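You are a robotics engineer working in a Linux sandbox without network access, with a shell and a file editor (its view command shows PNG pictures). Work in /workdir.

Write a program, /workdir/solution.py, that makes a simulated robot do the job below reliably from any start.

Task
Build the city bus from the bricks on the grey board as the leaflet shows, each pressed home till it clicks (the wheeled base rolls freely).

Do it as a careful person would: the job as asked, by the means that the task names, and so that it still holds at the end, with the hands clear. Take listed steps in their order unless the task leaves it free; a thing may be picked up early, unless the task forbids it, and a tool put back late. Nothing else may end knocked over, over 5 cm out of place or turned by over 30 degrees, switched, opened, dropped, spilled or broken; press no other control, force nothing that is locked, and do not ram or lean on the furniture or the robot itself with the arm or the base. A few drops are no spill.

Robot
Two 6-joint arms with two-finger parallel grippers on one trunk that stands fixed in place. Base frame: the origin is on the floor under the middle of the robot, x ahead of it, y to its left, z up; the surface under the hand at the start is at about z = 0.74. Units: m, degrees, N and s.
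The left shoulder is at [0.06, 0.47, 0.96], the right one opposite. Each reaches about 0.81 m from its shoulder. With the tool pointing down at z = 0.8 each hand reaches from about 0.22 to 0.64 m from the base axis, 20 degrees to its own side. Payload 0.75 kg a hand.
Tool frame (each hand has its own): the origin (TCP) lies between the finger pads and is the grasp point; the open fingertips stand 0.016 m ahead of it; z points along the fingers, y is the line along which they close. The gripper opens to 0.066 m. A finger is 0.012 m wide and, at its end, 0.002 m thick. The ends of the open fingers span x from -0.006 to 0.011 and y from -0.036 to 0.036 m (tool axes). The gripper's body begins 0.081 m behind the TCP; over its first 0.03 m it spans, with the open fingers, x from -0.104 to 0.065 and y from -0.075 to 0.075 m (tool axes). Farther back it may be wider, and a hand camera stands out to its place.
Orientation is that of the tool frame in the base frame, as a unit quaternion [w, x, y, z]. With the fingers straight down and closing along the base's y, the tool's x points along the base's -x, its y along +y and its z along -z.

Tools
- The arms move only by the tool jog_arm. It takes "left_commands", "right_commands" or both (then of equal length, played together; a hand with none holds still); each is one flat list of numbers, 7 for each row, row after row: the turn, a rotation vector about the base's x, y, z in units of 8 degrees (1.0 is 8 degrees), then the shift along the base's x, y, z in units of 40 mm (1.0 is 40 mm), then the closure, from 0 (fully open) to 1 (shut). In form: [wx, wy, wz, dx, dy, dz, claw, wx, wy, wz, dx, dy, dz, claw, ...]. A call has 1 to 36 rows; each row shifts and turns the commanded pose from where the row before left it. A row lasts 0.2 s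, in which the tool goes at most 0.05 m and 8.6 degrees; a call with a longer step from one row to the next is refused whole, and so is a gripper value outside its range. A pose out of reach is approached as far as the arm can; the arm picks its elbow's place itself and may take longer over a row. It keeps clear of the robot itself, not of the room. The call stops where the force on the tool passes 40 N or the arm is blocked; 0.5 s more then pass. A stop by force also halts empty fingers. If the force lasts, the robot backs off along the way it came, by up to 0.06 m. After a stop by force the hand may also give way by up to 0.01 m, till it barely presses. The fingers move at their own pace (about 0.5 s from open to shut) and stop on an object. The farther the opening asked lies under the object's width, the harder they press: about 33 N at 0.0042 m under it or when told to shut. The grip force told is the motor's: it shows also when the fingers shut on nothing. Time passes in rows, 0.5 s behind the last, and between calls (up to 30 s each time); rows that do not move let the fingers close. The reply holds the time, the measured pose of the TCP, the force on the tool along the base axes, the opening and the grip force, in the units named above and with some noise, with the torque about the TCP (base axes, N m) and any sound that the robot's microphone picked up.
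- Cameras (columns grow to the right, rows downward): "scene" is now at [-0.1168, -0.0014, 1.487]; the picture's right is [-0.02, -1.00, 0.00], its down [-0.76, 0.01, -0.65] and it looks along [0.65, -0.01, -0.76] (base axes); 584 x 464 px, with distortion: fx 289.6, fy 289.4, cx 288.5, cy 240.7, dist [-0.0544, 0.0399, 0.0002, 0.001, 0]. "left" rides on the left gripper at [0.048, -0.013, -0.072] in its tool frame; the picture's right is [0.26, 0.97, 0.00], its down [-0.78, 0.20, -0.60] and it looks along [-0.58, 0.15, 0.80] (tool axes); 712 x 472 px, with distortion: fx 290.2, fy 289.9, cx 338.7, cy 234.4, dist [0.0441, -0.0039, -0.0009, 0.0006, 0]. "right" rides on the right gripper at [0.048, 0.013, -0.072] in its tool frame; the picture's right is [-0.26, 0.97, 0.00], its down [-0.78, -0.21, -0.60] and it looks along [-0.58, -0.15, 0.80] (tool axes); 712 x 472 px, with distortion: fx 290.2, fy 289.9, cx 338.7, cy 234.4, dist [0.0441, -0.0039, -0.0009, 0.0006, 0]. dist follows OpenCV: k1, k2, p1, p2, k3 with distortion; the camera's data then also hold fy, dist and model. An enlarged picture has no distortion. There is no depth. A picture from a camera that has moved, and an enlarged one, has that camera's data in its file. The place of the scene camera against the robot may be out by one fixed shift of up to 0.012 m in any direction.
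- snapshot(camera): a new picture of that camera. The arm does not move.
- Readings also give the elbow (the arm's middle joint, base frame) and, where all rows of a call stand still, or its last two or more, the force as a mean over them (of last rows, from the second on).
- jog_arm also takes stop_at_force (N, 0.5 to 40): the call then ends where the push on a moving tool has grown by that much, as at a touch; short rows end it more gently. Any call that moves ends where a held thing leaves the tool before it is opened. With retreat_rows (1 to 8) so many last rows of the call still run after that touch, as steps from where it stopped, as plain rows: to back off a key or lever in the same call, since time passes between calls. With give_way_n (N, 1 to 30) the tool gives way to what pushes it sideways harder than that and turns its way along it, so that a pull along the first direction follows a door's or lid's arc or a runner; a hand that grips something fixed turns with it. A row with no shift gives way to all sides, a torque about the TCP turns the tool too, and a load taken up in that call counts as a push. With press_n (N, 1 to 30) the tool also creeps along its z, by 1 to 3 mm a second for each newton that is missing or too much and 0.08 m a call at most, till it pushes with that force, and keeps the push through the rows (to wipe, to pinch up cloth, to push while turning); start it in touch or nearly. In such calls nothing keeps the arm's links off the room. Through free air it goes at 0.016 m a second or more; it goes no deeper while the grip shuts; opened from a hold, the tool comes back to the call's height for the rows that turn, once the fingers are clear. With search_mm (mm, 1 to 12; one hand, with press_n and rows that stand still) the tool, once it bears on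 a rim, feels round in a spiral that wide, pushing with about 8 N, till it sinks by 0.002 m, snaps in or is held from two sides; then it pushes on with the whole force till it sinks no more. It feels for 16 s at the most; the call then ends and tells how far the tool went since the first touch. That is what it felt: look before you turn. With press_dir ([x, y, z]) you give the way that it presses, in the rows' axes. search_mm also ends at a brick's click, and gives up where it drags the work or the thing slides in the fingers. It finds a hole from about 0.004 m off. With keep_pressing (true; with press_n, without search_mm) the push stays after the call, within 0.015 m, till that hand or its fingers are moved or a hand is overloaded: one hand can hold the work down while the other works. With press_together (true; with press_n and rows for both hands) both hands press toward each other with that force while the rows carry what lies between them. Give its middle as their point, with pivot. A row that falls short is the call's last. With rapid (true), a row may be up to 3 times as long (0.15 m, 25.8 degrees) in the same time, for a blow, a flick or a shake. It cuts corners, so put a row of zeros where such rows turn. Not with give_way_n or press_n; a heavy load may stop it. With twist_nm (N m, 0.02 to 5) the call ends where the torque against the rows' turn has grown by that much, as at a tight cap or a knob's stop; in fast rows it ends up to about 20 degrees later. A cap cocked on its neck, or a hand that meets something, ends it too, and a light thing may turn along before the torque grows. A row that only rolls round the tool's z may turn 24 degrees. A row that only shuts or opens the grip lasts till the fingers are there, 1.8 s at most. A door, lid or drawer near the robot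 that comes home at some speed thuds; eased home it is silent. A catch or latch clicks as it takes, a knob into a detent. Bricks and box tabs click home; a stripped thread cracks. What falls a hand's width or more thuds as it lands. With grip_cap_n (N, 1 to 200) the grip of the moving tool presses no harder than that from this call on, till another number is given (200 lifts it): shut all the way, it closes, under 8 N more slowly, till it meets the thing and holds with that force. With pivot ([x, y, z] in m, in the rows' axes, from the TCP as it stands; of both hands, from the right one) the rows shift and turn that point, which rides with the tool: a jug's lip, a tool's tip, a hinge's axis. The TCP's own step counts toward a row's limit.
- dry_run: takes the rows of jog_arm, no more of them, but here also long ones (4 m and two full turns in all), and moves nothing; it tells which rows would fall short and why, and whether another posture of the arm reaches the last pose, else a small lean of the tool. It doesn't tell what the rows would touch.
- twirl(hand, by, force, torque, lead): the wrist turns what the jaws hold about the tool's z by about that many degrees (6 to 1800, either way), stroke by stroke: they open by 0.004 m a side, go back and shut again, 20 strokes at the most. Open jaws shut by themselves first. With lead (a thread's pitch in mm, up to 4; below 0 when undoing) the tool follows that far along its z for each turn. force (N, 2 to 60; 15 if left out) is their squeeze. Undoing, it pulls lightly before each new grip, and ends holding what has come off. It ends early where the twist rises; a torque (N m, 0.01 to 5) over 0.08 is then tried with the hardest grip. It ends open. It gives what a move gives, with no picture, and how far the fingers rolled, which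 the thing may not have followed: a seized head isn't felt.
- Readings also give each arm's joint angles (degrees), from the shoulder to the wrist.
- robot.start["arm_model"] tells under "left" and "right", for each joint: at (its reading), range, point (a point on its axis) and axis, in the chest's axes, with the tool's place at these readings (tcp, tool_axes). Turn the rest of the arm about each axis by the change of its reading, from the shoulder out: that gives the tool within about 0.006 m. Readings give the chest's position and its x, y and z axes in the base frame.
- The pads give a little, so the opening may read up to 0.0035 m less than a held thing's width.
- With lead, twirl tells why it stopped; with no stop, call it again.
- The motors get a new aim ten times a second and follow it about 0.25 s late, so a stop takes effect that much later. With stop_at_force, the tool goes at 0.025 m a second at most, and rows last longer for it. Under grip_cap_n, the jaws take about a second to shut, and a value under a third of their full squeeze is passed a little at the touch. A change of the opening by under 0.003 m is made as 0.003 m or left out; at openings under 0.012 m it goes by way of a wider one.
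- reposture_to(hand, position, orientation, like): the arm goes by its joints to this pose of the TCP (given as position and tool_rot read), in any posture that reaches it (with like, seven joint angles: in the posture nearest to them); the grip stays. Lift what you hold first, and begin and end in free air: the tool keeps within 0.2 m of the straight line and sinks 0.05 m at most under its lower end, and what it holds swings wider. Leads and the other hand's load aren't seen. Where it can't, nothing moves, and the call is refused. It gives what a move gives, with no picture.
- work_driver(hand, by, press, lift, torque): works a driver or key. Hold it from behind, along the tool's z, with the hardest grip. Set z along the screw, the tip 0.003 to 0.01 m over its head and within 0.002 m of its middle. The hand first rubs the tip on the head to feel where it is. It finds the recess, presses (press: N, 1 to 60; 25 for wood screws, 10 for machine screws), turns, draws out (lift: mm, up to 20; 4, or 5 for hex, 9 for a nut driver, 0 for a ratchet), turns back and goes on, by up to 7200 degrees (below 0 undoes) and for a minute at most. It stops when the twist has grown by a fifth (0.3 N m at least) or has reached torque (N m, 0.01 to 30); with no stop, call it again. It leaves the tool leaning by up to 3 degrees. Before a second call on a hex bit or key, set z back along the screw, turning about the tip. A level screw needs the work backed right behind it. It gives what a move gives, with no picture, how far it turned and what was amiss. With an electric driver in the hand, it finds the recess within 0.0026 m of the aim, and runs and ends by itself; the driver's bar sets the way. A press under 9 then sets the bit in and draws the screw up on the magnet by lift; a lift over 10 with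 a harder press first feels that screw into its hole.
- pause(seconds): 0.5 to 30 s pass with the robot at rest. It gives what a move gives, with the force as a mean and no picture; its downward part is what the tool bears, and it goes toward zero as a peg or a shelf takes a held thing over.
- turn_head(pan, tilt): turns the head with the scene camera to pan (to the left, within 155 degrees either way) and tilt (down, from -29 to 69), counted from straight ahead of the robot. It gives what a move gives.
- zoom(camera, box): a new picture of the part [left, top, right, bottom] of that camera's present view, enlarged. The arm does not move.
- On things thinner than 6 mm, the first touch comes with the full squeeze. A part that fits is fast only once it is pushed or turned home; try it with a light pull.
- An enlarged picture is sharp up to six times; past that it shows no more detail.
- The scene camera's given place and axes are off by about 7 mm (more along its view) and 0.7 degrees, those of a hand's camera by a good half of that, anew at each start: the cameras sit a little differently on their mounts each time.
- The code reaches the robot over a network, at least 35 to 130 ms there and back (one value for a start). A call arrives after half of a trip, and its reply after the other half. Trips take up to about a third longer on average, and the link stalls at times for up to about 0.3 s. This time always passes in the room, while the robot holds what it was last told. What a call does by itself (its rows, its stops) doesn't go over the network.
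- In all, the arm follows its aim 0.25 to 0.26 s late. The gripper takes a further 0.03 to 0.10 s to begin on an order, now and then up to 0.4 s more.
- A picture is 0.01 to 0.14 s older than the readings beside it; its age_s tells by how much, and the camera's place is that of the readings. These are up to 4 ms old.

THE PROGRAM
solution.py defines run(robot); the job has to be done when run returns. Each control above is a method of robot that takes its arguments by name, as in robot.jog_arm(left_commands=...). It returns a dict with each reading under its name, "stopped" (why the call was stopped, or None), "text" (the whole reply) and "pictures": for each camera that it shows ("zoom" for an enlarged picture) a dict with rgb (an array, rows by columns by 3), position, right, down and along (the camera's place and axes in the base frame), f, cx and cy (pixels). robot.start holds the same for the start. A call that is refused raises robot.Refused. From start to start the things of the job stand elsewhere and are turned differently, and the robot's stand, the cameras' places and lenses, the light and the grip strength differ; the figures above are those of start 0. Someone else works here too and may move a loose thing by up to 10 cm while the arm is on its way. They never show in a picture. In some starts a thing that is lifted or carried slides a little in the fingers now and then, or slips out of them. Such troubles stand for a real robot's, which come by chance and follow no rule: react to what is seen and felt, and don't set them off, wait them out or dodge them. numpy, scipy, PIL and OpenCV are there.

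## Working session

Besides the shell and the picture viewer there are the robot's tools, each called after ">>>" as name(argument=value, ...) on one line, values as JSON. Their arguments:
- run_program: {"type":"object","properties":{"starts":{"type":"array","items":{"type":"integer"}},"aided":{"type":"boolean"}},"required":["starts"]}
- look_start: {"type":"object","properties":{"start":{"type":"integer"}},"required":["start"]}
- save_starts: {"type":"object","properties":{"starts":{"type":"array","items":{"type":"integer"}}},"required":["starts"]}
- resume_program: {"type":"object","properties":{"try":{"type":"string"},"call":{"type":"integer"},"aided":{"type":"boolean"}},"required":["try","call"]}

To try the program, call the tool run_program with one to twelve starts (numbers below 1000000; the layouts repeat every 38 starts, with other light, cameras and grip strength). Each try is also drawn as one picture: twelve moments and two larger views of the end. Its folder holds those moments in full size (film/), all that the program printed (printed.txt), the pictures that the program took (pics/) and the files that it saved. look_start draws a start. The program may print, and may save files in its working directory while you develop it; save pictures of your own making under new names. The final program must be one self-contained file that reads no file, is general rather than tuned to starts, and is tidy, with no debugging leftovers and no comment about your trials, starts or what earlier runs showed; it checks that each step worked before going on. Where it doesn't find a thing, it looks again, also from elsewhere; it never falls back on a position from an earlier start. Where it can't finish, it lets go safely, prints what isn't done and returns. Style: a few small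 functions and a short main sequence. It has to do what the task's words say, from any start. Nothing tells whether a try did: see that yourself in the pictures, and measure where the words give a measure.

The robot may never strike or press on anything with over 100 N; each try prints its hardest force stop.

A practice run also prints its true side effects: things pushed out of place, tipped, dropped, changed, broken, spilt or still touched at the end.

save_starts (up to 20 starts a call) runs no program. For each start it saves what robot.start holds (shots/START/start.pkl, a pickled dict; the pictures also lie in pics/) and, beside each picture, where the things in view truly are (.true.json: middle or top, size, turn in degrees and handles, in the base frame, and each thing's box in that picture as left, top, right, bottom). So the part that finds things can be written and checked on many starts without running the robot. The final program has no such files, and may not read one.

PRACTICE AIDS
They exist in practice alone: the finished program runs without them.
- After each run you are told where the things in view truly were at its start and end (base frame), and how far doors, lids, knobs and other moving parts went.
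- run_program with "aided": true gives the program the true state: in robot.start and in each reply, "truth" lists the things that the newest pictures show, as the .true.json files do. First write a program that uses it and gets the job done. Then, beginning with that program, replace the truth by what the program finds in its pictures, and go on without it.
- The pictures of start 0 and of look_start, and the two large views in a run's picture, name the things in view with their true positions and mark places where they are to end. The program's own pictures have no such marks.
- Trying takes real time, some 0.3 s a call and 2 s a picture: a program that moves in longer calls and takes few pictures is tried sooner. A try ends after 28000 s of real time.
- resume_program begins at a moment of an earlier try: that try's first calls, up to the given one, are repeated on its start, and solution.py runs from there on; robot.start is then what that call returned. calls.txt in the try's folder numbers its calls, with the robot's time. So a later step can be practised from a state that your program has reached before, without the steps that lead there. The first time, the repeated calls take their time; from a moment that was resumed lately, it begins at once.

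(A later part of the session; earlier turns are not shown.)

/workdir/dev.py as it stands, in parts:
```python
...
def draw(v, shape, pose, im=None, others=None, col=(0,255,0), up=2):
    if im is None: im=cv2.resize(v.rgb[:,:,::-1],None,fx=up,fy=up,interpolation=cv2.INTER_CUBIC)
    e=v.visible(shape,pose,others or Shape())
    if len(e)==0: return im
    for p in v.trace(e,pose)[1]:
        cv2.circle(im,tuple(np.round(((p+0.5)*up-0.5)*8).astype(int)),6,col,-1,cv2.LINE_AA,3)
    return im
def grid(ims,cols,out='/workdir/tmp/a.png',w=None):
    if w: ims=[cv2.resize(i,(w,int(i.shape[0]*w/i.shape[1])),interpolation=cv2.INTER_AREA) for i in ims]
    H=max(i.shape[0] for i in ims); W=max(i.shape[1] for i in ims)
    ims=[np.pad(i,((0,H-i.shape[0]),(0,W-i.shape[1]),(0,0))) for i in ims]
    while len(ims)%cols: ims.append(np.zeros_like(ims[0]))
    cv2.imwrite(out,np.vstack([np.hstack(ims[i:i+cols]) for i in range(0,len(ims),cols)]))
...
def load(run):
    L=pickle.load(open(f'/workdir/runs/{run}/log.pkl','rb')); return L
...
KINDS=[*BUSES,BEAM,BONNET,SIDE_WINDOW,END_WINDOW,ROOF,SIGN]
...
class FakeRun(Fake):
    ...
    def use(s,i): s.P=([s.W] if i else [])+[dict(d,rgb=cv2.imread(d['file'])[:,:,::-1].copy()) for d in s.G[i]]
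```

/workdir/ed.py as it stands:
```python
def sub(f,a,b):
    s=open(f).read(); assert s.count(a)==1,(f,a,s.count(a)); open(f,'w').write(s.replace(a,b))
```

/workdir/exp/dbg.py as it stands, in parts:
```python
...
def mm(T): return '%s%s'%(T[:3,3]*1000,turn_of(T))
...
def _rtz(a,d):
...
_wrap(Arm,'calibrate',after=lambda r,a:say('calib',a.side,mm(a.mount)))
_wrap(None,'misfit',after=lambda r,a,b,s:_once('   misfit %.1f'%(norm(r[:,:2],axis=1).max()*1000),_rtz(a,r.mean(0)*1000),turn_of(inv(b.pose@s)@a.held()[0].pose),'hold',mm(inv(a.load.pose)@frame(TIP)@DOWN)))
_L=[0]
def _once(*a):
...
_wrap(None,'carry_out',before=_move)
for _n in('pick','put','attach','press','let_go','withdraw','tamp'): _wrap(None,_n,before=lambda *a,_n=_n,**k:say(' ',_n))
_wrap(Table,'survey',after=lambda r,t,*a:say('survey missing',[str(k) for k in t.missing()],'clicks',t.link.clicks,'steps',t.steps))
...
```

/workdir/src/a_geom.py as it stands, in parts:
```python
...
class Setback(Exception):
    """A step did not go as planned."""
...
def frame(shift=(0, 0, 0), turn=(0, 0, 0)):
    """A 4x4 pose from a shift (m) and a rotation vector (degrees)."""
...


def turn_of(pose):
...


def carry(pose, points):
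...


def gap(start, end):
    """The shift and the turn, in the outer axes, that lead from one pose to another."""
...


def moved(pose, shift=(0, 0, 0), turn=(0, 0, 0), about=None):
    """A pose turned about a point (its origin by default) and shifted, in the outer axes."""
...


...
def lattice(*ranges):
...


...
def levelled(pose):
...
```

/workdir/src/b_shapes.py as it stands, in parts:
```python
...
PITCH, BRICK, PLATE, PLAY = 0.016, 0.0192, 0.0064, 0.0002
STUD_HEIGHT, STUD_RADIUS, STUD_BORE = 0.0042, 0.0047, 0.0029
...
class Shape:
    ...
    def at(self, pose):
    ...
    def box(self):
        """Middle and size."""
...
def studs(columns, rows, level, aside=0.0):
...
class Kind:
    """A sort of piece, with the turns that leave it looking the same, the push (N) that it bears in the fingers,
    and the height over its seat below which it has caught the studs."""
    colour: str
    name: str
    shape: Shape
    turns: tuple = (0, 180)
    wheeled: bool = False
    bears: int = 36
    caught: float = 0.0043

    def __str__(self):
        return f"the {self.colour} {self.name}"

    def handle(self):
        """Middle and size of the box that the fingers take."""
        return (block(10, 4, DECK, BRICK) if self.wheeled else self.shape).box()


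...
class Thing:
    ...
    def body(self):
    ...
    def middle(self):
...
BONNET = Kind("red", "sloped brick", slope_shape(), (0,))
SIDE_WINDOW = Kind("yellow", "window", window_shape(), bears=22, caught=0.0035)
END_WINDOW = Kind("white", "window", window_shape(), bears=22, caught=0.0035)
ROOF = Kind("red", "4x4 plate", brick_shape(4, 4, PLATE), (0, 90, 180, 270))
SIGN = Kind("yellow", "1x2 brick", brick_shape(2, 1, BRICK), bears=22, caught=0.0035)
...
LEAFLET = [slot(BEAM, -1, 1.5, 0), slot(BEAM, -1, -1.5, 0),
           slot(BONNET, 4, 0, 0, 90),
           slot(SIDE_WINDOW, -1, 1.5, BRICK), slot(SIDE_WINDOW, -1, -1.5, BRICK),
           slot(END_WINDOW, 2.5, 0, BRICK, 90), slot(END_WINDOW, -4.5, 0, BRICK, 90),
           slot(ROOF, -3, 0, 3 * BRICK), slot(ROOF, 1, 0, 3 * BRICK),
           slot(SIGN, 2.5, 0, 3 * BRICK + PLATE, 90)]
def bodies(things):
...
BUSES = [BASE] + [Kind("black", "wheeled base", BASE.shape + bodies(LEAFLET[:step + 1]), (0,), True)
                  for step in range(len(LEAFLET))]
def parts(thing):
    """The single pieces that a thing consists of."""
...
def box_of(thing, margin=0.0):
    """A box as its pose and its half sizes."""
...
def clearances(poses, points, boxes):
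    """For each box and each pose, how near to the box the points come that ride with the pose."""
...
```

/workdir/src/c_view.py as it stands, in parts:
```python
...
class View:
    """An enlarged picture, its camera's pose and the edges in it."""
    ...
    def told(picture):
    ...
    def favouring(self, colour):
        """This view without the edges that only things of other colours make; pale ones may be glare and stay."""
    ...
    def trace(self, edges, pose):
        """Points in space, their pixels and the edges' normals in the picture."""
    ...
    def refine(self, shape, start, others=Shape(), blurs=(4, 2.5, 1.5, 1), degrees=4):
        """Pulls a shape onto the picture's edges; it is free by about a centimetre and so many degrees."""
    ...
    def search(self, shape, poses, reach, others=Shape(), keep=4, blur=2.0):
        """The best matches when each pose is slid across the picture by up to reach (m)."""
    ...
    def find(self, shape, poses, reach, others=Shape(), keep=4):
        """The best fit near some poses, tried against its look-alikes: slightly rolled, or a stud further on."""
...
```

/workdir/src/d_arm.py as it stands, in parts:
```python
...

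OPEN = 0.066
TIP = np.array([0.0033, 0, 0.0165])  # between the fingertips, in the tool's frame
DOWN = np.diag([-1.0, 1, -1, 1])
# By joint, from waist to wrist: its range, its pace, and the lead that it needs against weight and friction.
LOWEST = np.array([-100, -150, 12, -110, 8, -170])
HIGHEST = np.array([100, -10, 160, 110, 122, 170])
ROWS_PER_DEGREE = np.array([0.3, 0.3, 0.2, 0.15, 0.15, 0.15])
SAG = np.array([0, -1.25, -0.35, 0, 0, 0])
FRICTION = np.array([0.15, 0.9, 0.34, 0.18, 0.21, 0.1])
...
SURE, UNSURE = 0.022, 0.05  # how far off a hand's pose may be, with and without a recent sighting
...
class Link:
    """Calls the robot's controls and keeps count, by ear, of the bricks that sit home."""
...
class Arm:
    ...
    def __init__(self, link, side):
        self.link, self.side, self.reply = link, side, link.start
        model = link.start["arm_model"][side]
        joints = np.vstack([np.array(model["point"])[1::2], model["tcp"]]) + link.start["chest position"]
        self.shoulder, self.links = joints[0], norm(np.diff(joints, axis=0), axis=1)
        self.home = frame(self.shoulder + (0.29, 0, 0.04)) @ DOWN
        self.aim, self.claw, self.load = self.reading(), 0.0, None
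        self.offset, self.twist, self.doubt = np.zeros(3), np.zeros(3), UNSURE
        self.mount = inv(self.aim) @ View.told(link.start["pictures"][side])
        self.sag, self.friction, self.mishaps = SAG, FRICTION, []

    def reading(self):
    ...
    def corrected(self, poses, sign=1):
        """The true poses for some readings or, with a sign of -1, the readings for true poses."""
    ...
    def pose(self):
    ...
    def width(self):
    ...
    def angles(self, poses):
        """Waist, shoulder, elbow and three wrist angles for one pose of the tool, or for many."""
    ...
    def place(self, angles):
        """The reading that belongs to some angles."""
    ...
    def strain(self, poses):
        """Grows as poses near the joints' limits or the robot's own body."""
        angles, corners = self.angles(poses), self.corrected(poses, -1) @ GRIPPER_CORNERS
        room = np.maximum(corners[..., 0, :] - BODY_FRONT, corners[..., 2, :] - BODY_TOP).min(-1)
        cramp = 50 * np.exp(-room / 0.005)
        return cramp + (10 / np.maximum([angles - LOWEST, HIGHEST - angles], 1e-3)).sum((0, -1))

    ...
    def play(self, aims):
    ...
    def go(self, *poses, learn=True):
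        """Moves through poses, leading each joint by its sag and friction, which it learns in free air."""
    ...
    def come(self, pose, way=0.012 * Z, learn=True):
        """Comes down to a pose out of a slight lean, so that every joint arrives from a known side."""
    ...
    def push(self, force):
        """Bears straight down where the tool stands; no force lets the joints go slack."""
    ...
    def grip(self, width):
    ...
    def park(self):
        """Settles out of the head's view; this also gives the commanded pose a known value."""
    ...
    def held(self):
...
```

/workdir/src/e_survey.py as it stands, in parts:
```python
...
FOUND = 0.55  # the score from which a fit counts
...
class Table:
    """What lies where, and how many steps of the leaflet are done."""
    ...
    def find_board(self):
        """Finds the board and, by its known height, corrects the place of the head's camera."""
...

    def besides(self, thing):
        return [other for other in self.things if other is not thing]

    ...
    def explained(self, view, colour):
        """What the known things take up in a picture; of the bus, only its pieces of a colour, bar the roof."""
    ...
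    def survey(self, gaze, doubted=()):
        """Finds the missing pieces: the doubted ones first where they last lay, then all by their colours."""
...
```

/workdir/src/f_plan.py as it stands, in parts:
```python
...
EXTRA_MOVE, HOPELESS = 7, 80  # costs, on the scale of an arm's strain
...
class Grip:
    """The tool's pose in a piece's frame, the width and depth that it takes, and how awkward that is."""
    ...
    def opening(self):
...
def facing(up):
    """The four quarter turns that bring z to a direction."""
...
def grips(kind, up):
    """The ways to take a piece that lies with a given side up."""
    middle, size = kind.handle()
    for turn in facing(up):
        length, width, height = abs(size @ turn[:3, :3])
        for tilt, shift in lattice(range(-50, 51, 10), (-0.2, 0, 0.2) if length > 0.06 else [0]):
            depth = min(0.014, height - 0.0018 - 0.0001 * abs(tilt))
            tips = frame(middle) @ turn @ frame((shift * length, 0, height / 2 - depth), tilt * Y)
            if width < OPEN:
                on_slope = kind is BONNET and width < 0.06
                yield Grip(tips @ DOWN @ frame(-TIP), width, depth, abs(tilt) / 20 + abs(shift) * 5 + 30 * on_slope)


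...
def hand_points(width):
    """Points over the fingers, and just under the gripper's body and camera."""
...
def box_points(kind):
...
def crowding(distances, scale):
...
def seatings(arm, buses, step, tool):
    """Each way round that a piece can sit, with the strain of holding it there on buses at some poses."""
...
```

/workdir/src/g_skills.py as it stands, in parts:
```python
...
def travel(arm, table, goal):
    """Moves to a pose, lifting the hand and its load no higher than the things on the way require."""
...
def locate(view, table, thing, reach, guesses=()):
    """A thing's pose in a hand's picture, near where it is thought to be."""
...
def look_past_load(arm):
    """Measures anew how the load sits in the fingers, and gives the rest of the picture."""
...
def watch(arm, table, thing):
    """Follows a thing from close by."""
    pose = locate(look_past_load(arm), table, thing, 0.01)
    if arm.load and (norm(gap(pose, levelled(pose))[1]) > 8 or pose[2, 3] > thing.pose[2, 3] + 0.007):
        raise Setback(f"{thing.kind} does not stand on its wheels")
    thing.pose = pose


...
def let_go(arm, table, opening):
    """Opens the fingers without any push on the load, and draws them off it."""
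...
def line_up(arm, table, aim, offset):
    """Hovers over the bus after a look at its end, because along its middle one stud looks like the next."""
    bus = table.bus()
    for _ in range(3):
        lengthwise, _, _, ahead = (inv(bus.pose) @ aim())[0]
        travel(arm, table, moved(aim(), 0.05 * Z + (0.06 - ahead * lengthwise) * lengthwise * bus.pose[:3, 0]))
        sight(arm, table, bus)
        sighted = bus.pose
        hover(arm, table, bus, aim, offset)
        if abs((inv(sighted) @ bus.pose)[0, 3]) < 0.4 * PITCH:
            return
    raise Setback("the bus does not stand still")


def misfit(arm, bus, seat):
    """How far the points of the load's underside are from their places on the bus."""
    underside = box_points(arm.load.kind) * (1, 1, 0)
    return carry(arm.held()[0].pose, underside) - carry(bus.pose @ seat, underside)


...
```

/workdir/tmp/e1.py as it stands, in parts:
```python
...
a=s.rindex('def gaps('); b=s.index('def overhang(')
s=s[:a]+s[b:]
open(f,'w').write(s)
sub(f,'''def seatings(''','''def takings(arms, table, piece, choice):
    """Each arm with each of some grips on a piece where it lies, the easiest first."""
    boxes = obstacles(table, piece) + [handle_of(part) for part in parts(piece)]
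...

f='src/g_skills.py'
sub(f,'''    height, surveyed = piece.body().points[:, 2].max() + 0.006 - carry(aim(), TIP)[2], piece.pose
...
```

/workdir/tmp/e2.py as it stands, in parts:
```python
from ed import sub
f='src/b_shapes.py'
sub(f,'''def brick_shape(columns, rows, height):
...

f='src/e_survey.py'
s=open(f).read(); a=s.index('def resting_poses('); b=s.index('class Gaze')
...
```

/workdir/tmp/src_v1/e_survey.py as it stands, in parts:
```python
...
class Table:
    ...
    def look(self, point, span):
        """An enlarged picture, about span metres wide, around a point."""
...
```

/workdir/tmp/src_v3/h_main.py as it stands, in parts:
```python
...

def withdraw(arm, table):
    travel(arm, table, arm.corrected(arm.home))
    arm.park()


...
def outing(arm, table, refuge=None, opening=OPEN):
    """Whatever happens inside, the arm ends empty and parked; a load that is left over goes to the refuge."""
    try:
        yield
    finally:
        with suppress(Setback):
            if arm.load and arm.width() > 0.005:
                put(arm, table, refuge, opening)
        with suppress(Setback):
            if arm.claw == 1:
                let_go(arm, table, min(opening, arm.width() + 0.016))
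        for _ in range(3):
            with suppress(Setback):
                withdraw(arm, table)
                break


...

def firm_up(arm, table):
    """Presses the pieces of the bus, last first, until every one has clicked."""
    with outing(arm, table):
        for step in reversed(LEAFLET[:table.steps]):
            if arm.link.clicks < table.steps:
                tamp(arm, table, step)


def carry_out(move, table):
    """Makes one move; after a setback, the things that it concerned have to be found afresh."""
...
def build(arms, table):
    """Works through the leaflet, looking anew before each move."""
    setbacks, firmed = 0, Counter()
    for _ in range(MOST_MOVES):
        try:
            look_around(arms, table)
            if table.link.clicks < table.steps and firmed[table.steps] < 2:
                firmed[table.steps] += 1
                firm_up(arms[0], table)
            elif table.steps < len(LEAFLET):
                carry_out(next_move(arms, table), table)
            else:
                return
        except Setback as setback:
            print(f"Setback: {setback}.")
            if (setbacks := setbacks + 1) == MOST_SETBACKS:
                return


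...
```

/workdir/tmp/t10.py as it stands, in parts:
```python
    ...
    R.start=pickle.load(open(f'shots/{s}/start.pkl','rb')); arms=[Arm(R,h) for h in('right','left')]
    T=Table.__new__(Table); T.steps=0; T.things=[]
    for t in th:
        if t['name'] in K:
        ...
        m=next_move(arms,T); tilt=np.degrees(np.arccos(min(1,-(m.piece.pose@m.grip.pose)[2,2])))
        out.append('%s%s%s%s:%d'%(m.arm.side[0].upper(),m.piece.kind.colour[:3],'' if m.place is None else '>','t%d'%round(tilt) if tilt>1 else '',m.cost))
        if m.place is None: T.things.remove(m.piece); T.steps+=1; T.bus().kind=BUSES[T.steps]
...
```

```bash
cd /workdir && python tl.py 021_start25 520 560; python tl.py 021_start25 520 560 v; c=$(python tl.py 021_start25 520 560 | head -1 | awk '{print $2}'); sed -n "$c,$((c+42))p" runs/021_start25/calls.txt | awk '{printf "%s:%s:%s ",$1,$2,substr($4,1,1)}'; echo; grep -A9 -m3 ' tamp' runs/020_start3/trace.txt >/dev/null; grep -h -E 'push (30|33|36|40) ' runs/020_start{3,5,7}/trace.txt | cut -c1-90 | head -24; cat tmp/t31.py | head -30
```

```text
call 474 p523-523 1 500,-316,943 -> 500,-316,943
call 484 p533-559 9 464,-244,917 -> 526,-372,893
p523(500,-316,943)
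p533(464,-244,917) p536(464,-244,850) p538(465,-245,837) p541(466,-245,867) p543(528,-365,974) p545(529,-350,935) p548(527,-351,927) p556(527,-371,891) p559(526,-372,893)
474:888.3:z 475:896.3:j 476:897.1:r 477:897.2:z 478:897.4:z 479:897.5:z 480:897.6:z 481:897.8:z 482:916.0:j 483:917.2:j 484:917.3:z 485:920.4:j 486:920.5:z 487:923.0:j 488:923.1:z 489:924.9:j 490:926.5:j 491:926.6:z 492:932.8:j 493:932.9:z 494:936.2:j 495:936.2:z 496:940.1:j 497:941.1:j 498:941.2:z 499:943.7:j 500:944.7:j 501:945.7:j 502:946.7:j 503:948.5:j 504:950.1:j 505:951.1:j 506:951.2:z 507:958.1:j 508:959.5:j 509:959.6:z 510:966.8:j 511:968.2:j 512:970.2:j 513:971.2:j 514:972.8:j 515:973.6:j 516:974.4:j 
[476]     push 30 [-0.4 -0.7 -0.6] F[-3.6 -0.9 29.2] w62.8
[477]     push 33 [ 0.1 -0.1 -1.1] F[ 6.3 -0.7 32.2] w62.8
[478]     push 36 [-0.5 -0.7 -0.8] F[ 3.7 -1.  32.6] w62.8
[495]     push 30 [-0.  -0.1 -0.1] F[-3.8  1.  30.2] w62.8
[496]     push 33 [ 0.2  0.1 -0.1] F[-4.7  0.3 32.5] w62.7
[497]     push 36 [ 0.2  0.3 -0.1] F[-2.1 -0.8 36.4] w62.7
[78]     push 30 [-0.2 -0.5 -1. ] F[ 7.4 -0.5 32.2] w14.8
[491]     push 30 [ 0.1 -0.  -0.2] F[ 5.1  1.1 30. ] w62.7
[551]     push 30 [-0.  -0.5 -0.4] F[ 5.5 -1.2 30.6] w63.0
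[552]     push 33 [ 0.1  0.2 -0.6] F[12.2  0.3 34. ] w63.0
[553]     push 36 [ 0.  -0.6 -1.9] F[ 8.7 -0.7 33.7] w63.0
[90]     push 30 [-0.2 -0.1 -0.1] F[10.4 -1.9 33.1] w14.4
[91]     push 33 [-0.1 -0.4 -0.1] F[-0.5  0.3 33.8] w14.4
[222]     push 30 [0. 0. 0.] F[-11.    1.3  29.9] w62.4
[223]     push 33 [-0.   0.1 -0.3] F[-20.9   1.6  30.6] w62.4
[629]     push 30 [-0.1 -0.8 -0.8] F[-3.   0.  28.6] w62.6
import re,sys,glob,numpy as np
for r in sorted(glob.glob('runs/01[3-9]_*')+glob.glob('runs/02*')):
    held=False; lastn=None
    try: L=open(r+'/trace.txt')
    except: continue
    for l in L:
        n=l[1:l.find(']')]
        if 'grip 0' in l: held=True
        if 'let_go' in l or 'withdraw' in l: held=False
        if 'left the tool' in l and '!!' in l: print(r,n,'LEFT',mv)
        if 'MOVE' in l: mv=l.split('cost')[0][5:]
        m=re.search(r'fit (\w+) (\S+) \[(.*)\]\[(.*)\]',l)
        if m and held and n!=lastn:
            s,t=[np.array(x.split(),float) for x in m.group(3,4)]
            if np.linalg.norm(s)>4.5 or np.linalg.norm(t)>7: print(r,n,m[1],m[2],s,t,mv)
        if m: lastn=n
```

```bash
cd /workdir && cat > tmp/t42.py <<'E'
import re,glob,sys,json
import numpy as np
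# radial fake force against elbow bend, free-air moves
rows=[]
for f in sorted(glob.glob('runs/01[689]_*/trace.txt')+glob.glob('runs/020_*/trace.txt')):
    b=None;n=0
    for l in open(f):
        m=re.search(r'anchor.* q \[([^\]]*)\]',l)
        if m: b=float(m[1].split()[2]); n=0
        m=re.search(r' (go|GO) .*F\[([^\]]*)\]',l)
        if m and b:
            n+=1
            if n<=1: rows.append((b,*map(float,m[2].split())))
R=np.array(rows)
for lo in range(15,110,10):
    s=R[(R[:,0]>=lo)&(R[:,0]<lo+10)]
    if len(s): print(lo,len(s),'Fr',np.percentile(s[:,1],[0,50,100]).round(),'Fz',np.percentile(s[:,3],[0,50,100]).round())
for s in range(26):
    th=json.load(open(f'shots/{s}/pics/000_scene.true.json'))['things']
    for h in('left','right'): th+=json.load(open(f'shots/{s}/pics/000_{h}.true.json'))['things']
    r=lambda t:np.hypot(t['centre'][0]-.06,abs(t['centre'][1])-.47)
    b=[t for t in th if 'wheeled' in t['name']]; o=[t for t in th if any(w in t['name'] for w in('brick','window f','building'))]
    bd=[t for t in th if 'board' in t['name']]
    print(s,'base r %.3f rel yaw %d'%(r(b[0]),(b[0]['yaw']-np.degrees(np.arctan2(b[0]['centre'][1]+.47,b[0]['centre'][0]-.06)))%180) if b else '-','max other %.3f'%max(map(r,o)),bd[0]['centre'][:2] if bd else '',end=' | ' if s%2==0 else '\n')
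E
python tmp/t42.py
```

```text
25 15 Fr [-8.  2. 20.] Fz [-8.  3.  4.]
35 105 Fr [-9.  3. 18.] Fz [-9.  4.  6.]
45 219 Fr [-18.   3.  21.] Fz [-9.  4.  6.]
55 177 Fr [-15.   2.  20.] Fz [-9.  4.  9.]
65 138 Fr [-13.   1.  16.] Fz [-10.   4.  33.]
75 81 Fr [-10.   2.  13.] Fz [-9.  4.  6.]
85 83 Fr [-10.   1.  11.] Fz [-9.  3.  6.]
95 74 Fr [-2.  1.  4.] Fz [-9.  4.  6.]
105 96 Fr [-5.  1.  9.] Fz [-9. -8.  6.]
0 base r 0.496 rel yaw 159 max other 0.586 [0.435, -0.02] | 1 base r 0.503 rel yaw 98 max other 0.584 [0.485, -0.07]
2 base r 0.573 rel yaw 60 max other 0.621 [0.485, -0.017] | 3 base r 0.506 rel yaw 69 max other 0.614 [0.485, -0.07]
4 base r 0.554 rel yaw 79 max other 0.597 [0.491, -0.057] | 5 base r 0.545 rel yaw 98 max other 0.605 [0.485, -0.07]
6 base r 0.616 rel yaw 68 max other 0.644 [0.523, -0.023] | 7 base r 0.550 rel yaw 16 max other 0.603 [0.479, 0.036]
8 base r 0.470 rel yaw 45 max other 0.588 [0.435, -0.12] | 9 base r 0.480 rel yaw 166 max other 0.569 [0.439, -0.07]
10 base r 0.609 rel yaw 154 max other 0.654 [0.535, -0.02] | 11 base r 0.569 rel yaw 63 max other 0.608 [0.484, 0.034]
12 base r 0.532 rel yaw 113 max other 0.589 [0.488, -0.076] | 13 base r 0.423 rel yaw 64 max other 0.588 [0.437, -0.112]
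14 base r 0.528 rel yaw 140 max other 0.639 [0.485, -0.07] | 15 base r 0.495 rel yaw 90 max other 0.586 [0.435, -0.02]
16 base r 0.535 rel yaw 17 max other 0.614 [0.485, -0.07] | 17 base r 0.636 rel yaw 52 max other 0.638 [0.522, 0.03]
18 base r 0.385 rel yaw 25 max other 0.653 [0.533, -0.02] | 19 base r 0.497 rel yaw 146 max other 0.577 [0.429, 0.027]
20 base r 0.610 rel yaw 83 max other 0.647 [0.535, 0.03] | 21 base r 0.601 rel yaw 68 max other 0.648 [0.523, -0.016]
22 base r 0.635 rel yaw 39 max other 0.647 [0.535, 0.03] | 23 base r 0.566 rel yaw 65 max other 0.664 [0.537, -0.027]
24 base r 0.572 rel yaw 66 max other 0.654 [0.535, -0.02] | 25 base r 0.575 rel yaw 114 max other 0.612 [0.485, 0.03]
```

```bash
cd /workdir && cp -r src tmp/src_v4 && python - <<'E'
from ed import sub
b,d,f,g,h=('src/%s.py'%n for n in('b_shapes','d_arm','f_plan','g_skills','h_main'))
# A: pressing
sub(b,"bears: int = 36","bears: int = 30")
sub(b,"(0, 90, 180, 270))","(0, 90, 180, 270), bears=22)")
s=open(g).read()
i=s.index('def misfit(')
s=s[:i]+'''def misfit(piece, place):
    """How far the points of a piece's underside are from where they would be in a place."""
    underside = box_points(piece.kind) * (1, 1, 0)
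    return carry(piece.pose, underside) - carry(place, underside)


def press(arm, clicks, limit):
    """Pushes ever harder until so many bricks sit home, or the hand has sunk further than the studs are high."""
    floor = arm.pose()[2, 3] - STUD_HEIGHT
    with suppress(Setback):
        for force in (12, 17, 22, 26, 30, 33, 36, 40):
            if arm.link.clicks < clicks and force <= limit and arm.pose()[2, 3] > floor:
                arm.push(force)


def try_seat(arm, table, seat, leeway):
    """Presses the load on if it has caught the studs. If it does not sink and then lifts off freely, this tells how
    far aside it stood; in any doubt it stays on the bus, which might else be torn away with it."""
    def errors():
        watch(arm, table, table.bus())
        return misfit(arm.held()[0], table.bus().pose @ seat)

    landed = arm.pose()
    try:
        arm.push(6)
        before = errors()
        if max(norm(before[:, :2], axis=1).max() - 0.0012, before[:, 2].mean() - arm.load.kind.caught) < leeway:
            press(arm, table.steps + 1, arm.load.kind.bears)
            if arm.link.clicks > table.steps or norm(errors(), axis=1).mean() < 0.003 + 3 * leeway:
                return None
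        arm.push(0)
        arm.go(moved(landed, 0.006 * Z), learn=False)
        if errors()[:, 2].min() > STUD_HEIGHT and arm.link.clicks <= table.steps:
            return before.mean(0) * (1, 1, 0)
    except Setback:
        if arm.width() < EMPTY:
            raise
    arm.go(landed, learn=False)
    return None


def attach(arm, table, grip):
    """Sets the load on its studs, anew as long as it lands on their tops, and presses it on."""
    def aim():
        slide = arm.load.pose @ grip.pose
        if norm(carry(slide, TIP) - TIP) > 0.009 or norm(turn_of(slide)) > 9:
            raise Setback(f"{step.kind} sits askew in the fingers")
        return bus.pose @ seat @ inv(arm.load.pose)

    bus, step, nudge = table.bus(), LEAFLET[table.steps], 0
    _, seat = min(seatings(arm, bus.pose, step, inv(arm.load.pose)), key=lambda seating: seating[0])
    clear_of_neighbour = 0.003 * bus.pose[:3, 0] * (step.kind in (BONNET, ROOF))
    for attempt in range(12):
        line_up(arm, table, aim, 0.012 * Z + clear_of_neighbour)
        arm.come(moved(aim(), 0.001 * Z + nudge), learn=False)
        if (aside := try_seat(arm, table, seat, 0.0001 * attempt)) is None:
            break
        nudge = 0.0006 * (attempt > 2) * frame(turn=137 * attempt * Z)[:3, 0] - 0.4 * aside
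    else:
        raise Setback(f"{step.kind} does not go onto its studs")
    table.count(1)
    arm.load = None
    let_go(arm, table, grip.opening())
    watch(arm, table, bus)


def tamp(arm, table, step, along):
    """Presses a piece of the bus with the shut fingertips, at a share of its length from its middle."""
    def aim():
        return bus.pose @ tools[costs.argmin()]

    bus, top = table.bus(), step.pose @ frame(step.kind.shape.box()[1] * (along, 0, 1))
    tools = top @ np.array(facing(Z)) @ DOWN @ frame(-TIP)
    others = [box_of(other) for other in LEAFLET[:table.steps] if other is not step]
    costs = arm.strain(bus.pose @ tools) + crowding(clearances(tools, hand_points(0), others), 0.001)
    if costs.min() < HOPELESS / 2:
        arm.claw = 1
        line_up(arm, table, aim, 0.012 * Z)
        arm.come(moved(aim(), -0.003 * Z), 0.015 * Z, learn=False)
        arm.push(6)
        press(arm, table.steps, 40)
        let_go(arm, table, 0)


def check_last(arm, table):
    """Takes the last step back unless its piece is seen to have sunk onto its studs."""
    bus, step, view = table.bus(), LEAFLET[table.steps - 1], arm.look()
    bus.pose = locate(view, table, bus, 0.01)
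    under, piece = Thing(BUSES[table.steps - 1], bus.pose), parts(bus)[-1]
    under.pose = view.refine(under.kind.shape, bus.pose, piece.body()).pose
    fit = view.favouring(step.kind.colour).find(step.kind.shape, [piece.pose], 0.008, under.body())
    errors = misfit(Thing(step.kind, fit.pose), under.pose @ step.pose)
    if fit.score < FOUND - 0.1 or norm(errors, axis=1).mean() > 0.003:
        table.count(-1)
        raise Setback(f"{step.kind} lies loose")
'''
open(g,'w').write(s)
sub(g,'''    pose = locate(look_past_load(arm), table, thing, 0.01)
    if arm.load and (norm(gap(pose, levelled(pose))[1]) > 8 or pose[2, 3] > thing.pose[2, 3] + 0.007):
        raise Setback(f"{thing.kind} does not stand on its wheels")
    thing.pose = pose
''','''    thing.pose = locate(look_past_load(arm), table, thing, 0.01)
''')
sub('src/e_survey.py','''    def besides(self''','''    def count(self, steps):
        self.steps += steps
        self.bus().kind = BUSES[self.steps]

    def besides(self''')
sub(d,"OPEN = 0.066\n","OPEN, EMPTY = 0.066, 0.005  # widths of the gripper\n")
# B: recovery of the arm
sub(d,'''        self.offset, self.twist, self.doubt = np.zeros(3), np.zeros(3), UNSURE
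        self.mount = inv(self.aim) @ View.told(link.start["pictures"][side])
        self.sag, self.friction, self.mishaps = SAG, FRICTION, []
''','''        self.mount, self.mishaps = inv(self.aim) @ View.told(link.start["pictures"][side]), []
        self.forget()

    def forget(self):
        """Drops the corrections that the arm has learnt."""
        self.offset, self.twist, self.doubt = np.zeros(3), np.zeros(3), UNSURE
        self.sag, self.friction = SAG, FRICTION
''')
sub(h,'''    travel(arm, table, arm.corrected(arm.home))
    arm.park()
''','''    """Parks the arm; if its way there fails, it first rises straight up."""
    try:
        travel(arm, table, arm.corrected(arm.home))
    except Setback:
        with suppress(Setback):
            arm.play([moved(arm.aim, rise * Z) for rise in np.arange(0.01, 0.11, 0.01)])
    arm.park()
''')
sub(h,'''        for _ in range(3):
            with suppress(Setback):
                withdraw(arm, table)
                break
''','''        withdraw(arm, table)
''')
sub(h,"arm.width() > 0.005","arm.width() > EMPTY")
sub(h,'''def firm_up(arm, table):
    """Presses the pieces of the bus, last first, until every one has clicked."""
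    with outing(arm, table):
        for step in reversed(LEAFLET[:table.steps]):
            if arm.link.clicks < table.steps:
                tamp(arm, table, step)
''','''def firm_up(arm, table):
    """Presses the last piece in the middle and at its ends, then the earlier ones, until every one has clicked."""
    *earlier, last = LEAFLET[:table.steps]
    chores = [partial(tamp, step=last, along=along) for along in (0, -0.25, 0.25)] + [check_last]
    with outing(arm, table):
        for chore in chores + [partial(tamp, step=step, along=0) for step in reversed(earlier)]:
            if arm.link.clicks < table.steps:
                chore(arm, table)
''')
sub(h,'''            if table.link.clicks < table.steps and firmed[table.steps] < 2:
                firmed[table.steps] += 1
                firm_up(arms[0], table)
''','''            if table.link.clicks < table.steps > firmed:
                firm_up(arms[0], table)
                firmed = table.steps
''')
sub(h,"setbacks, firmed = 0, Counter()","setbacks = firmed = 0")
sub(h,'''            print(f"Setback: {setback}.")
            if (setbacks''','''            print(f"Setback: {setback}.")
            for arm in arms:
                arm.forget()
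            if (setbacks''')
# C: reach
sub(d,"LOWEST = np.array([-100, -150, 12,","LOWEST = np.array([-100, -150, 20,")
sub(d,'''# By joint, from waist to wrist: its range, its pace, and the lead that it needs against weight and friction.
''','''# By joint, from waist to wrist: its range, how much it shuns the ends (a stretched elbow turns friction into a large
# false force), its pace, and the lead that it needs against weight and friction.
''')
sub(d,"ROWS_PER_DEGREE =","SHYNESS = np.array([10, 10, 50, 10, 10, 10])\nROWS_PER_DEGREE =")
sub(d,"cramp + (10 / np","cramp + (SHYNESS / np")
sub(f,'''        for tilt, shift in lattice(range(-50, 51, 10), (-0.2, 0, 0.2) if length > 0.06 else [0]):
            depth = min(0.014, height - 0.0018 - 0.0001 * abs(tilt))
            tips = frame(middle) @ turn @ frame((shift * length, 0, height / 2 - depth), tilt * Y)
            if width < OPEN:
                on_slope = kind is BONNET and width < 0.06
                yield Grip(tips @ DOWN @ frame(-TIP), width, depth, abs(tilt) / 20 + abs(shift) * 5 + 30 * on_slope)
''','''        leans = (-7, 0, 7) if kind.wheeled else (-20, -10, 0, 10, 20) if length > OPEN else [0]
        for tilt, lean, shift in lattice(range(-50, 51, 10), leans, (-0.2, 0, 0.2) if length > 0.06 else [0]):
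            depth = min(0.014, height - 0.0018 - 0.0001 * abs(tilt))
            tips = frame(middle) @ turn @ frame((shift * length, 0, height / 2 - depth), lean * X)
            if width < OPEN:
                bother = abs(tilt) / 20 + abs(lean) * 0.7 + abs(shift) * 5 + 30 * (kind is BONNET and width < 0.06)
                yield Grip(tips @ frame(turn=tilt * Y) @ DOWN @ frame(-TIP), width, depth, bother)
''')
sub(f,'''"""The ways to take a piece that lies with a given side up."""''','''"""The ways to take a piece that lies with a given side up; on a long one the hand may also lean sideways."""''')
sub('tmp/t10.py',"T.things=[]\n","T.things=[]; T.detours=Counter()\n")
sub('tmp/t10.py',"if tilt>1 else '',m.cost))","if tilt>1 else '',m.cost)+('L%d'%round(np.degrees(np.arcsin(abs((m.piece.pose@m.grip.pose)[2,1])))) if abs((m.piece.pose@m.grip.pose)[2,1])>.05 else '')+('b%d'%bb if (bb:=m.arm.angles(m.piece.pose@m.grip.pose)[2])<36 else ''))")
E
nproc; (for s in "20 6 17" "21 22 10" "23 24 18"; do python tmp/t10.py tmp/p_${s// /_}.png $s & done; wait); cat tmp/t22.py; cat exp/drop.py
```

```text
2
20 31s Rred>:34 Ryel>:30 Rbla>t12:79L7b33 Rblu:15 Lblu>t30:34 Rblu:16 Rred:16 Ryel:12 Lyel>t40:32 Ryel:15 Lwhi>t40:32 Rwhi:14 Lwhi>t30:31 Rwhi:14 Rred:20 Lred>t40:51 Rred:24 Lyel>t30:32 Ryel:15
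23 36s Rred>:33 Rred>t10:54 Rbla>t10:61 Rblu:12 Lblu>t30:34 Rblu:16 Rred:16 Ryel:12 Lyel>t40:32 Ryel:15 Lwhi>t30:31 Rwhi:14 Lwhi>t40:31 Rwhi:14 Rred:23 Lred>t40:50 Rred:23 Lyel>t40:36 Ryel:14
21 41s Ryel>:28 Rred>:46 Rbla>t30:71 Rblu:12 Lblu>t20:33 Rblu:15 Rred>t20:83b33 Rred:17 Ryel:12 Lyel>t30:30 Ryel:14 Lwhi>t30:30 Rwhi:13 Lwhi>t40:35 Rwhi:13 Rred:19 Lred>t40:50 Rred:23 Lyel>t20:32 Ryel:14
6 37s Rred>:49 Rred>:34 Rbla>t40:71b34 Rblu:14 Lblu>t20:34 Rblu:16 Rred:16 Ryel>t40:38 Ryel:14 Lyel>t30:30 Ryel:13 Lwhi>t20:31 Rwhi:15 Lwhi>t30:35 Rwhi:14 Rred:22 Lred>t40:49 Rred:23 Lyel>t20:33 Ryel:15
24 33s Rred>:90 Rred>:47 Rbla>t10:53 Rblu:21 Lblu>t30:34 Rblu:16 Rred:16 Ryel:12 Lyel>t30:34 Ryel:15 Lwhi>t30:31 Rwhi:14 Lwhi>t30:34 Rwhi:14 Rred:20 Lred>t30:52 Rred:23 Lyel>t30:33 Ryel:14
22 35s Rred>:34 Rred>:47 Rbla>t30:70 Rblu:12 Lblu>t20:34 Rblu:17 Rred:16 Ryel:12 Lyel>t30:31 Ryel:15 Lwhi>t30:31 Rwhi:15 Lwhi>t20:33 Rwhi:14 Rred:20 Lred>t30:52 Rred:25 Lyel>t30:34 Ryel:16
17 33s Rred>:34 Ryel>:25 Rred>:47 Rbla>t40:69 Rblu:12 Lblu>t20:33 Rblu:17 Rred:16 Ryel:12 Lyel>t30:31 Ryel:15 Lwhi>t20:31 Rwhi:14 Lwhi>t30:30 Rwhi:14 Rred:20 Lred>t40:49 Rred:23 Lyel>t20:32 Ryel:15
18 39s Rred>:49 Rbla>:55 Rblu:12 Lblu>t30:34 Rblu:15 Rred>t10:50b26 Rred:16 Ryel:12 Lyel>t30:35 Ryel:14 Lwhi>t30:31 Rwhi:14 Lwhi>t30:36 Rwhi:13 Rred:21 Lred>t30:52 Rred:23 Lyel>t10:67 Ryel>t40:37 Ryel:13
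10 34s Rred>:33 Ryel>:29 Rbla>t20:69 Rblu:12 Lblu>t20:36 Rblu:19 Rred:16 Ryel:12 Lyel>t30:31 Ryel:15 Lwhi>t30:31 Rwhi:14 Lwhi>t30:31 Rwhi:14 Rred:22 Lred>t40:49 Rred:24 Lyel>t30:33 Ryel:15
# t22.py run:survey:steps ...
exec(open('dev.py').read())
f0=View.find; S=[]
def f1(s,*a,**k): r=f0(s,*a,**k); S.append('%.2f/%d'%(r.score,max(r.merit,-999))); return r
View.find=f1
s0=Table.settled; D=[]
def s1(s,v,k,p): r=s0(s,v,k,p); D.append('%s%.0f'%(k.colour[:3],1000*(p-r.pose)[2,3])); return r
Table.settled=s1
ims=[]
for a in sys.argv[1:]:
    run,i,st=a.split(':'); R=FakeRun(run); T=Table(Link(R)); T.find_board(); R.use(int(i)); T.steps=int(st); t=time.time(); S.clear(); D.clear(); T.survey(T.head)
    print([(str(t.kind),mm(t.pose)) for t in T.things if t.pose[2,2]<.9]); print(a,len(R.G),'t%.0f'%(time.time()-t),'missing',[str(k) for k in T.missing()],' '.join(S)[:300],'|',' '.join(D))
    print('    ',[(str(t.kind)[4:9],(t.pose[:3,3]*1000).round().tolist()) for t in T.things if t.pose[2,3]>.76 or t.kind.wheeled])
    v=T.head.at(T.bus().middle(),.3); im=None
    for th in T.things: im=draw(v,th.kind.shape,th.pose,im,bodies(T.besides(th)),up=1,col=(0,255,0) if th.kind.wheeled else (255,255,0))
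    ims.append(im)
    arms=[Arm(T.link,h) for h in('right','left')]
    if T.steps<10: m=next_move(arms,T); print('    move',m.arm.side,m.piece.kind,'%.0f'%m.cost,'z',m.piece.pose[2,3].round(3),'bother',m.grip.bother,None if m.place is None else mm(m.place))
grid(ims,min(3,len(ims)))


_IDS={0.1501:1,0.1528:4,0.1126:9,0.0571:13,0.0896:14,0.1468:15,0.1878:16,0.2861:17}
_DROPS={4:{7:(0,0,.05)},9:{8:(.006,.005,.015),9:(0,0,.05)},13:{3:(0,0,.05),7:(.02,.01,.02)},14:{0:(0,0,.05),2:(0,0,.05)},15:{5:(0,0,.05),8:(0,0.03,.05)}}
def _which(link):
    y=link.start['left_position'][1]; k=min(_IDS,key=lambda v:abs(v-y)); return _IDS[k] if abs(k-y)<.0005 else None
_attach=attach
def attach(arm,table,grip):
    d=_DROPS.get(_which(table.link),{}).pop(table.steps,None)
    if d is None: return _attach(arm,table,grip)
    bus,step=table.bus(),LEAFLET[table.steps]
    _,seat=min(seatings(arm,bus.pose,step,inv(arm.load.pose)),key=lambda s:s[0])
    travel(arm,table,moved(bus.pose@seat@inv(arm.load.pose),.05*Z)); sight(arm,table,bus)
    arm.go(moved(bus.pose@seat@inv(arm.load.pose),bus.pose[:3,:3]@d))
    arm.grip(min(OPEN,grip.width+.004)); arm.go(moved(arm.pose(),.02*Z)); arm.grip(0)
    raise Setback('TEST DROP')
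_build=build
def build(arms, table):
    if _which(table.link)!=1: return _build(arms,table)
    def get(kind):
        table.steps=0; look_around(arms,table)
        p=min((t for t in table.things if t.kind is kind),key=lambda t:(uppermost(t.pose)[2],-t.pose[1,3]))
        u=min(_TR[0],key=lambda u:norm(p.middle()-u['centre'])); say('STATE',kind,uppermost(p.pose),'true',u['name'],u['tilt']); print(kind,uppermost(p.pose),u['tilt'],len(table.things))
        return p
    for _ in range(4):
        with suppress(Setback):
            p=get(ROOF); now=uppermost(p.pose)
            if now[2]<0: break
            up=X if now[2]>0 else -Z; poses=places(table,ROOF,up)
            costs=overhang(table,ROOF,poses)+crowding(gaps(ROOF,poses,table.besides(p))-.06,.01)
            m=best_carry(arms,table,p,[g for g in grips(ROOF,now) if g.pose[:3,2]@up<-.6],poses,costs)
            if m.cost<300: carry_out(m,table)
    for _ in range(5):
        with suppress(Setback):
            p=get(ROOF)
            if uppermost(p.pose)[2]>0: break
            carry_out(advance(arms,table,p),table)
```

```bash
cd /workdir && python - <<'E'
from ed import sub
g='src/g_skills.py'
sub(g,'''    bus, top = table.bus(), step.pose @ frame(step.kind.shape.box()[1] * (along, 0, 1))
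    tools = top @ np.array(facing(Z)) @ DOWN @ frame(-TIP)
''','''    bus, top = table.bus(), step.kind.shape.box()[1] * (along, 0, 1) + PITCH / 3 * Y * (step.kind is BONNET)
    tools = step.pose @ frame(top) @ np.array(facing(Z)) @ DOWN @ frame(-TIP)
''')
sub('exp/dbg.py',"""after=lambda r,a,b,s:_once('   misfit %.1f'%(norm(r[:,:2],axis=1).max()*1000),_rtz(a,r.mean(0)*1000),turn_of(inv(b.pose@s)@a.held()[0].pose),'hold',mm(inv(a.load.pose)@frame(TIP)@DOWN)))""",
"""after=lambda r,p,s:_once('   misfit %.1f'%(norm(r[:,:2],axis=1).max()*1000),r.mean(0)*1000,turn_of(inv(s)@p.pose)))""")
sub('exp/dbg.py',"'withdraw','tamp')","'withdraw','tamp','check_last')")
E
cat > tmp/t43.py <<'E'
exec(open('dev.py').read())
R=FakeRun('021_start23'); i=[k for k,g in enumerate(R.G) if any('392_' in d['file'] for d in g)][0]; print(i)
T=Table(Link(R)); T.find_board(); R.use(i); T.steps=4
f0=View.find
def f1(s,*a,**k): r=f0(s,*a,**k); print('  find %.2f/%d'%(r.score,max(r.merit,-999)),mm(r.pose)); return r
View.find=f1
T.survey(T.head); print([(str(t.kind),mm(t.pose)) for t in T.things if t.kind.colour in('yellow','black')])
pickle.dump([(KINDS.index(t.kind),t.pose) for t in T.things],open('tmp/t43.pkl','wb'))
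v=T.head.at(T.bus().middle(),.28); im=None
for th in T.things: im=draw(v,th.kind.shape,th.pose,im,bodies(T.besides(th)),up=1,col=(0,255,0) if th.kind.wheeled else (255,255,0))
T.things=[t for t in T.things if t.kind is not SIDE_WINDOW]
m=T.explained(v,'yellow'); im2=v.rgb[:,:,::-1].copy(); im2[m]//=3
grid([im,im2],2)
E
python tmp/t43.py
```

```text
10
  find 0.72/581 [ 573.7 -311.1  745.1][ -0.   -0.3 104.5]
  find 0.72/587 [ 573.7 -311.1  745.1][ -0.   -0.3 104.5]
  find 0.72/587 [ 573.7 -311.1  745.1][ -0.   -0.3 104.5]
  find 0.61/139 [494.6 405.1 747.2][-152.1  -90.5   -2.8]
  find 0.74/280 [498.9 407.6 734.7][ 0.3 -0.4 60.2]
  find 0.74/280 [498.9 407.6 734.7][ 0.3 -0.4 60.2]
  find 0.72/255 [ 574.8 -486.2  733.2][ 0.4 -0.1 14.1]
  find 0.72/261 [ 574.8 -486.2  733.2][ 0.4 -0.1 14.1]
  find 0.72/261 [ 574.7 -486.1  733.3][ 0.4 -0.1 14.1]
  find 0.53/17 [ 531.6 -288.2  849. ][-177.7    0.1   -5.6]
  find 0.52/17 [ 535.8 -289.5  846.1][-177.6    2.    -0.2]
  find 0.62/37 [ 560.2 -306.2  840.3][ 85.2 -59.5 -53.5]
  find 0.78/68 [681.4 216.7 737.3][ 0.5  0.2 82.3]
  find 0.79/69 [681.6 216.8 737.1][ 0.7  0.4 82.5]
  find 0.78/68 [681.2 216.6 737.5][ 0.3  0.1 82.3]
  find 0.82/189 [396.5 210.6 748. ][ 0.1 -0.6 75.4]
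  find 0.82/189 [396.5 210.6 748.1][ 0.1 -0.6 75.4]
  find 0.82/189 [396.5 210.6 748. ][ 0.1 -0.6 75.4]
  find 0.78/174 [463.  301.2 745.6][ 0.2 -0.5 53.7]
  find 0.78/174 [463.  301.2 745.6][ 0.2 -0.5 53.7]
  find 0.78/174 [462.9 301.2 745.7][ 0.2 -0.5 53.7]
[('the black wheeled base', '[ 573.1 -310.8  745.8][ -0.   -0.  104.5]'), ('the yellow window', '[ 640.1 -347.7  759.8][ 85.2 -59.5 -53.5]'), ('the yellow 1x2 brick', '[672.  214.2 746. ][ 0.   0.  82.5]')]
```

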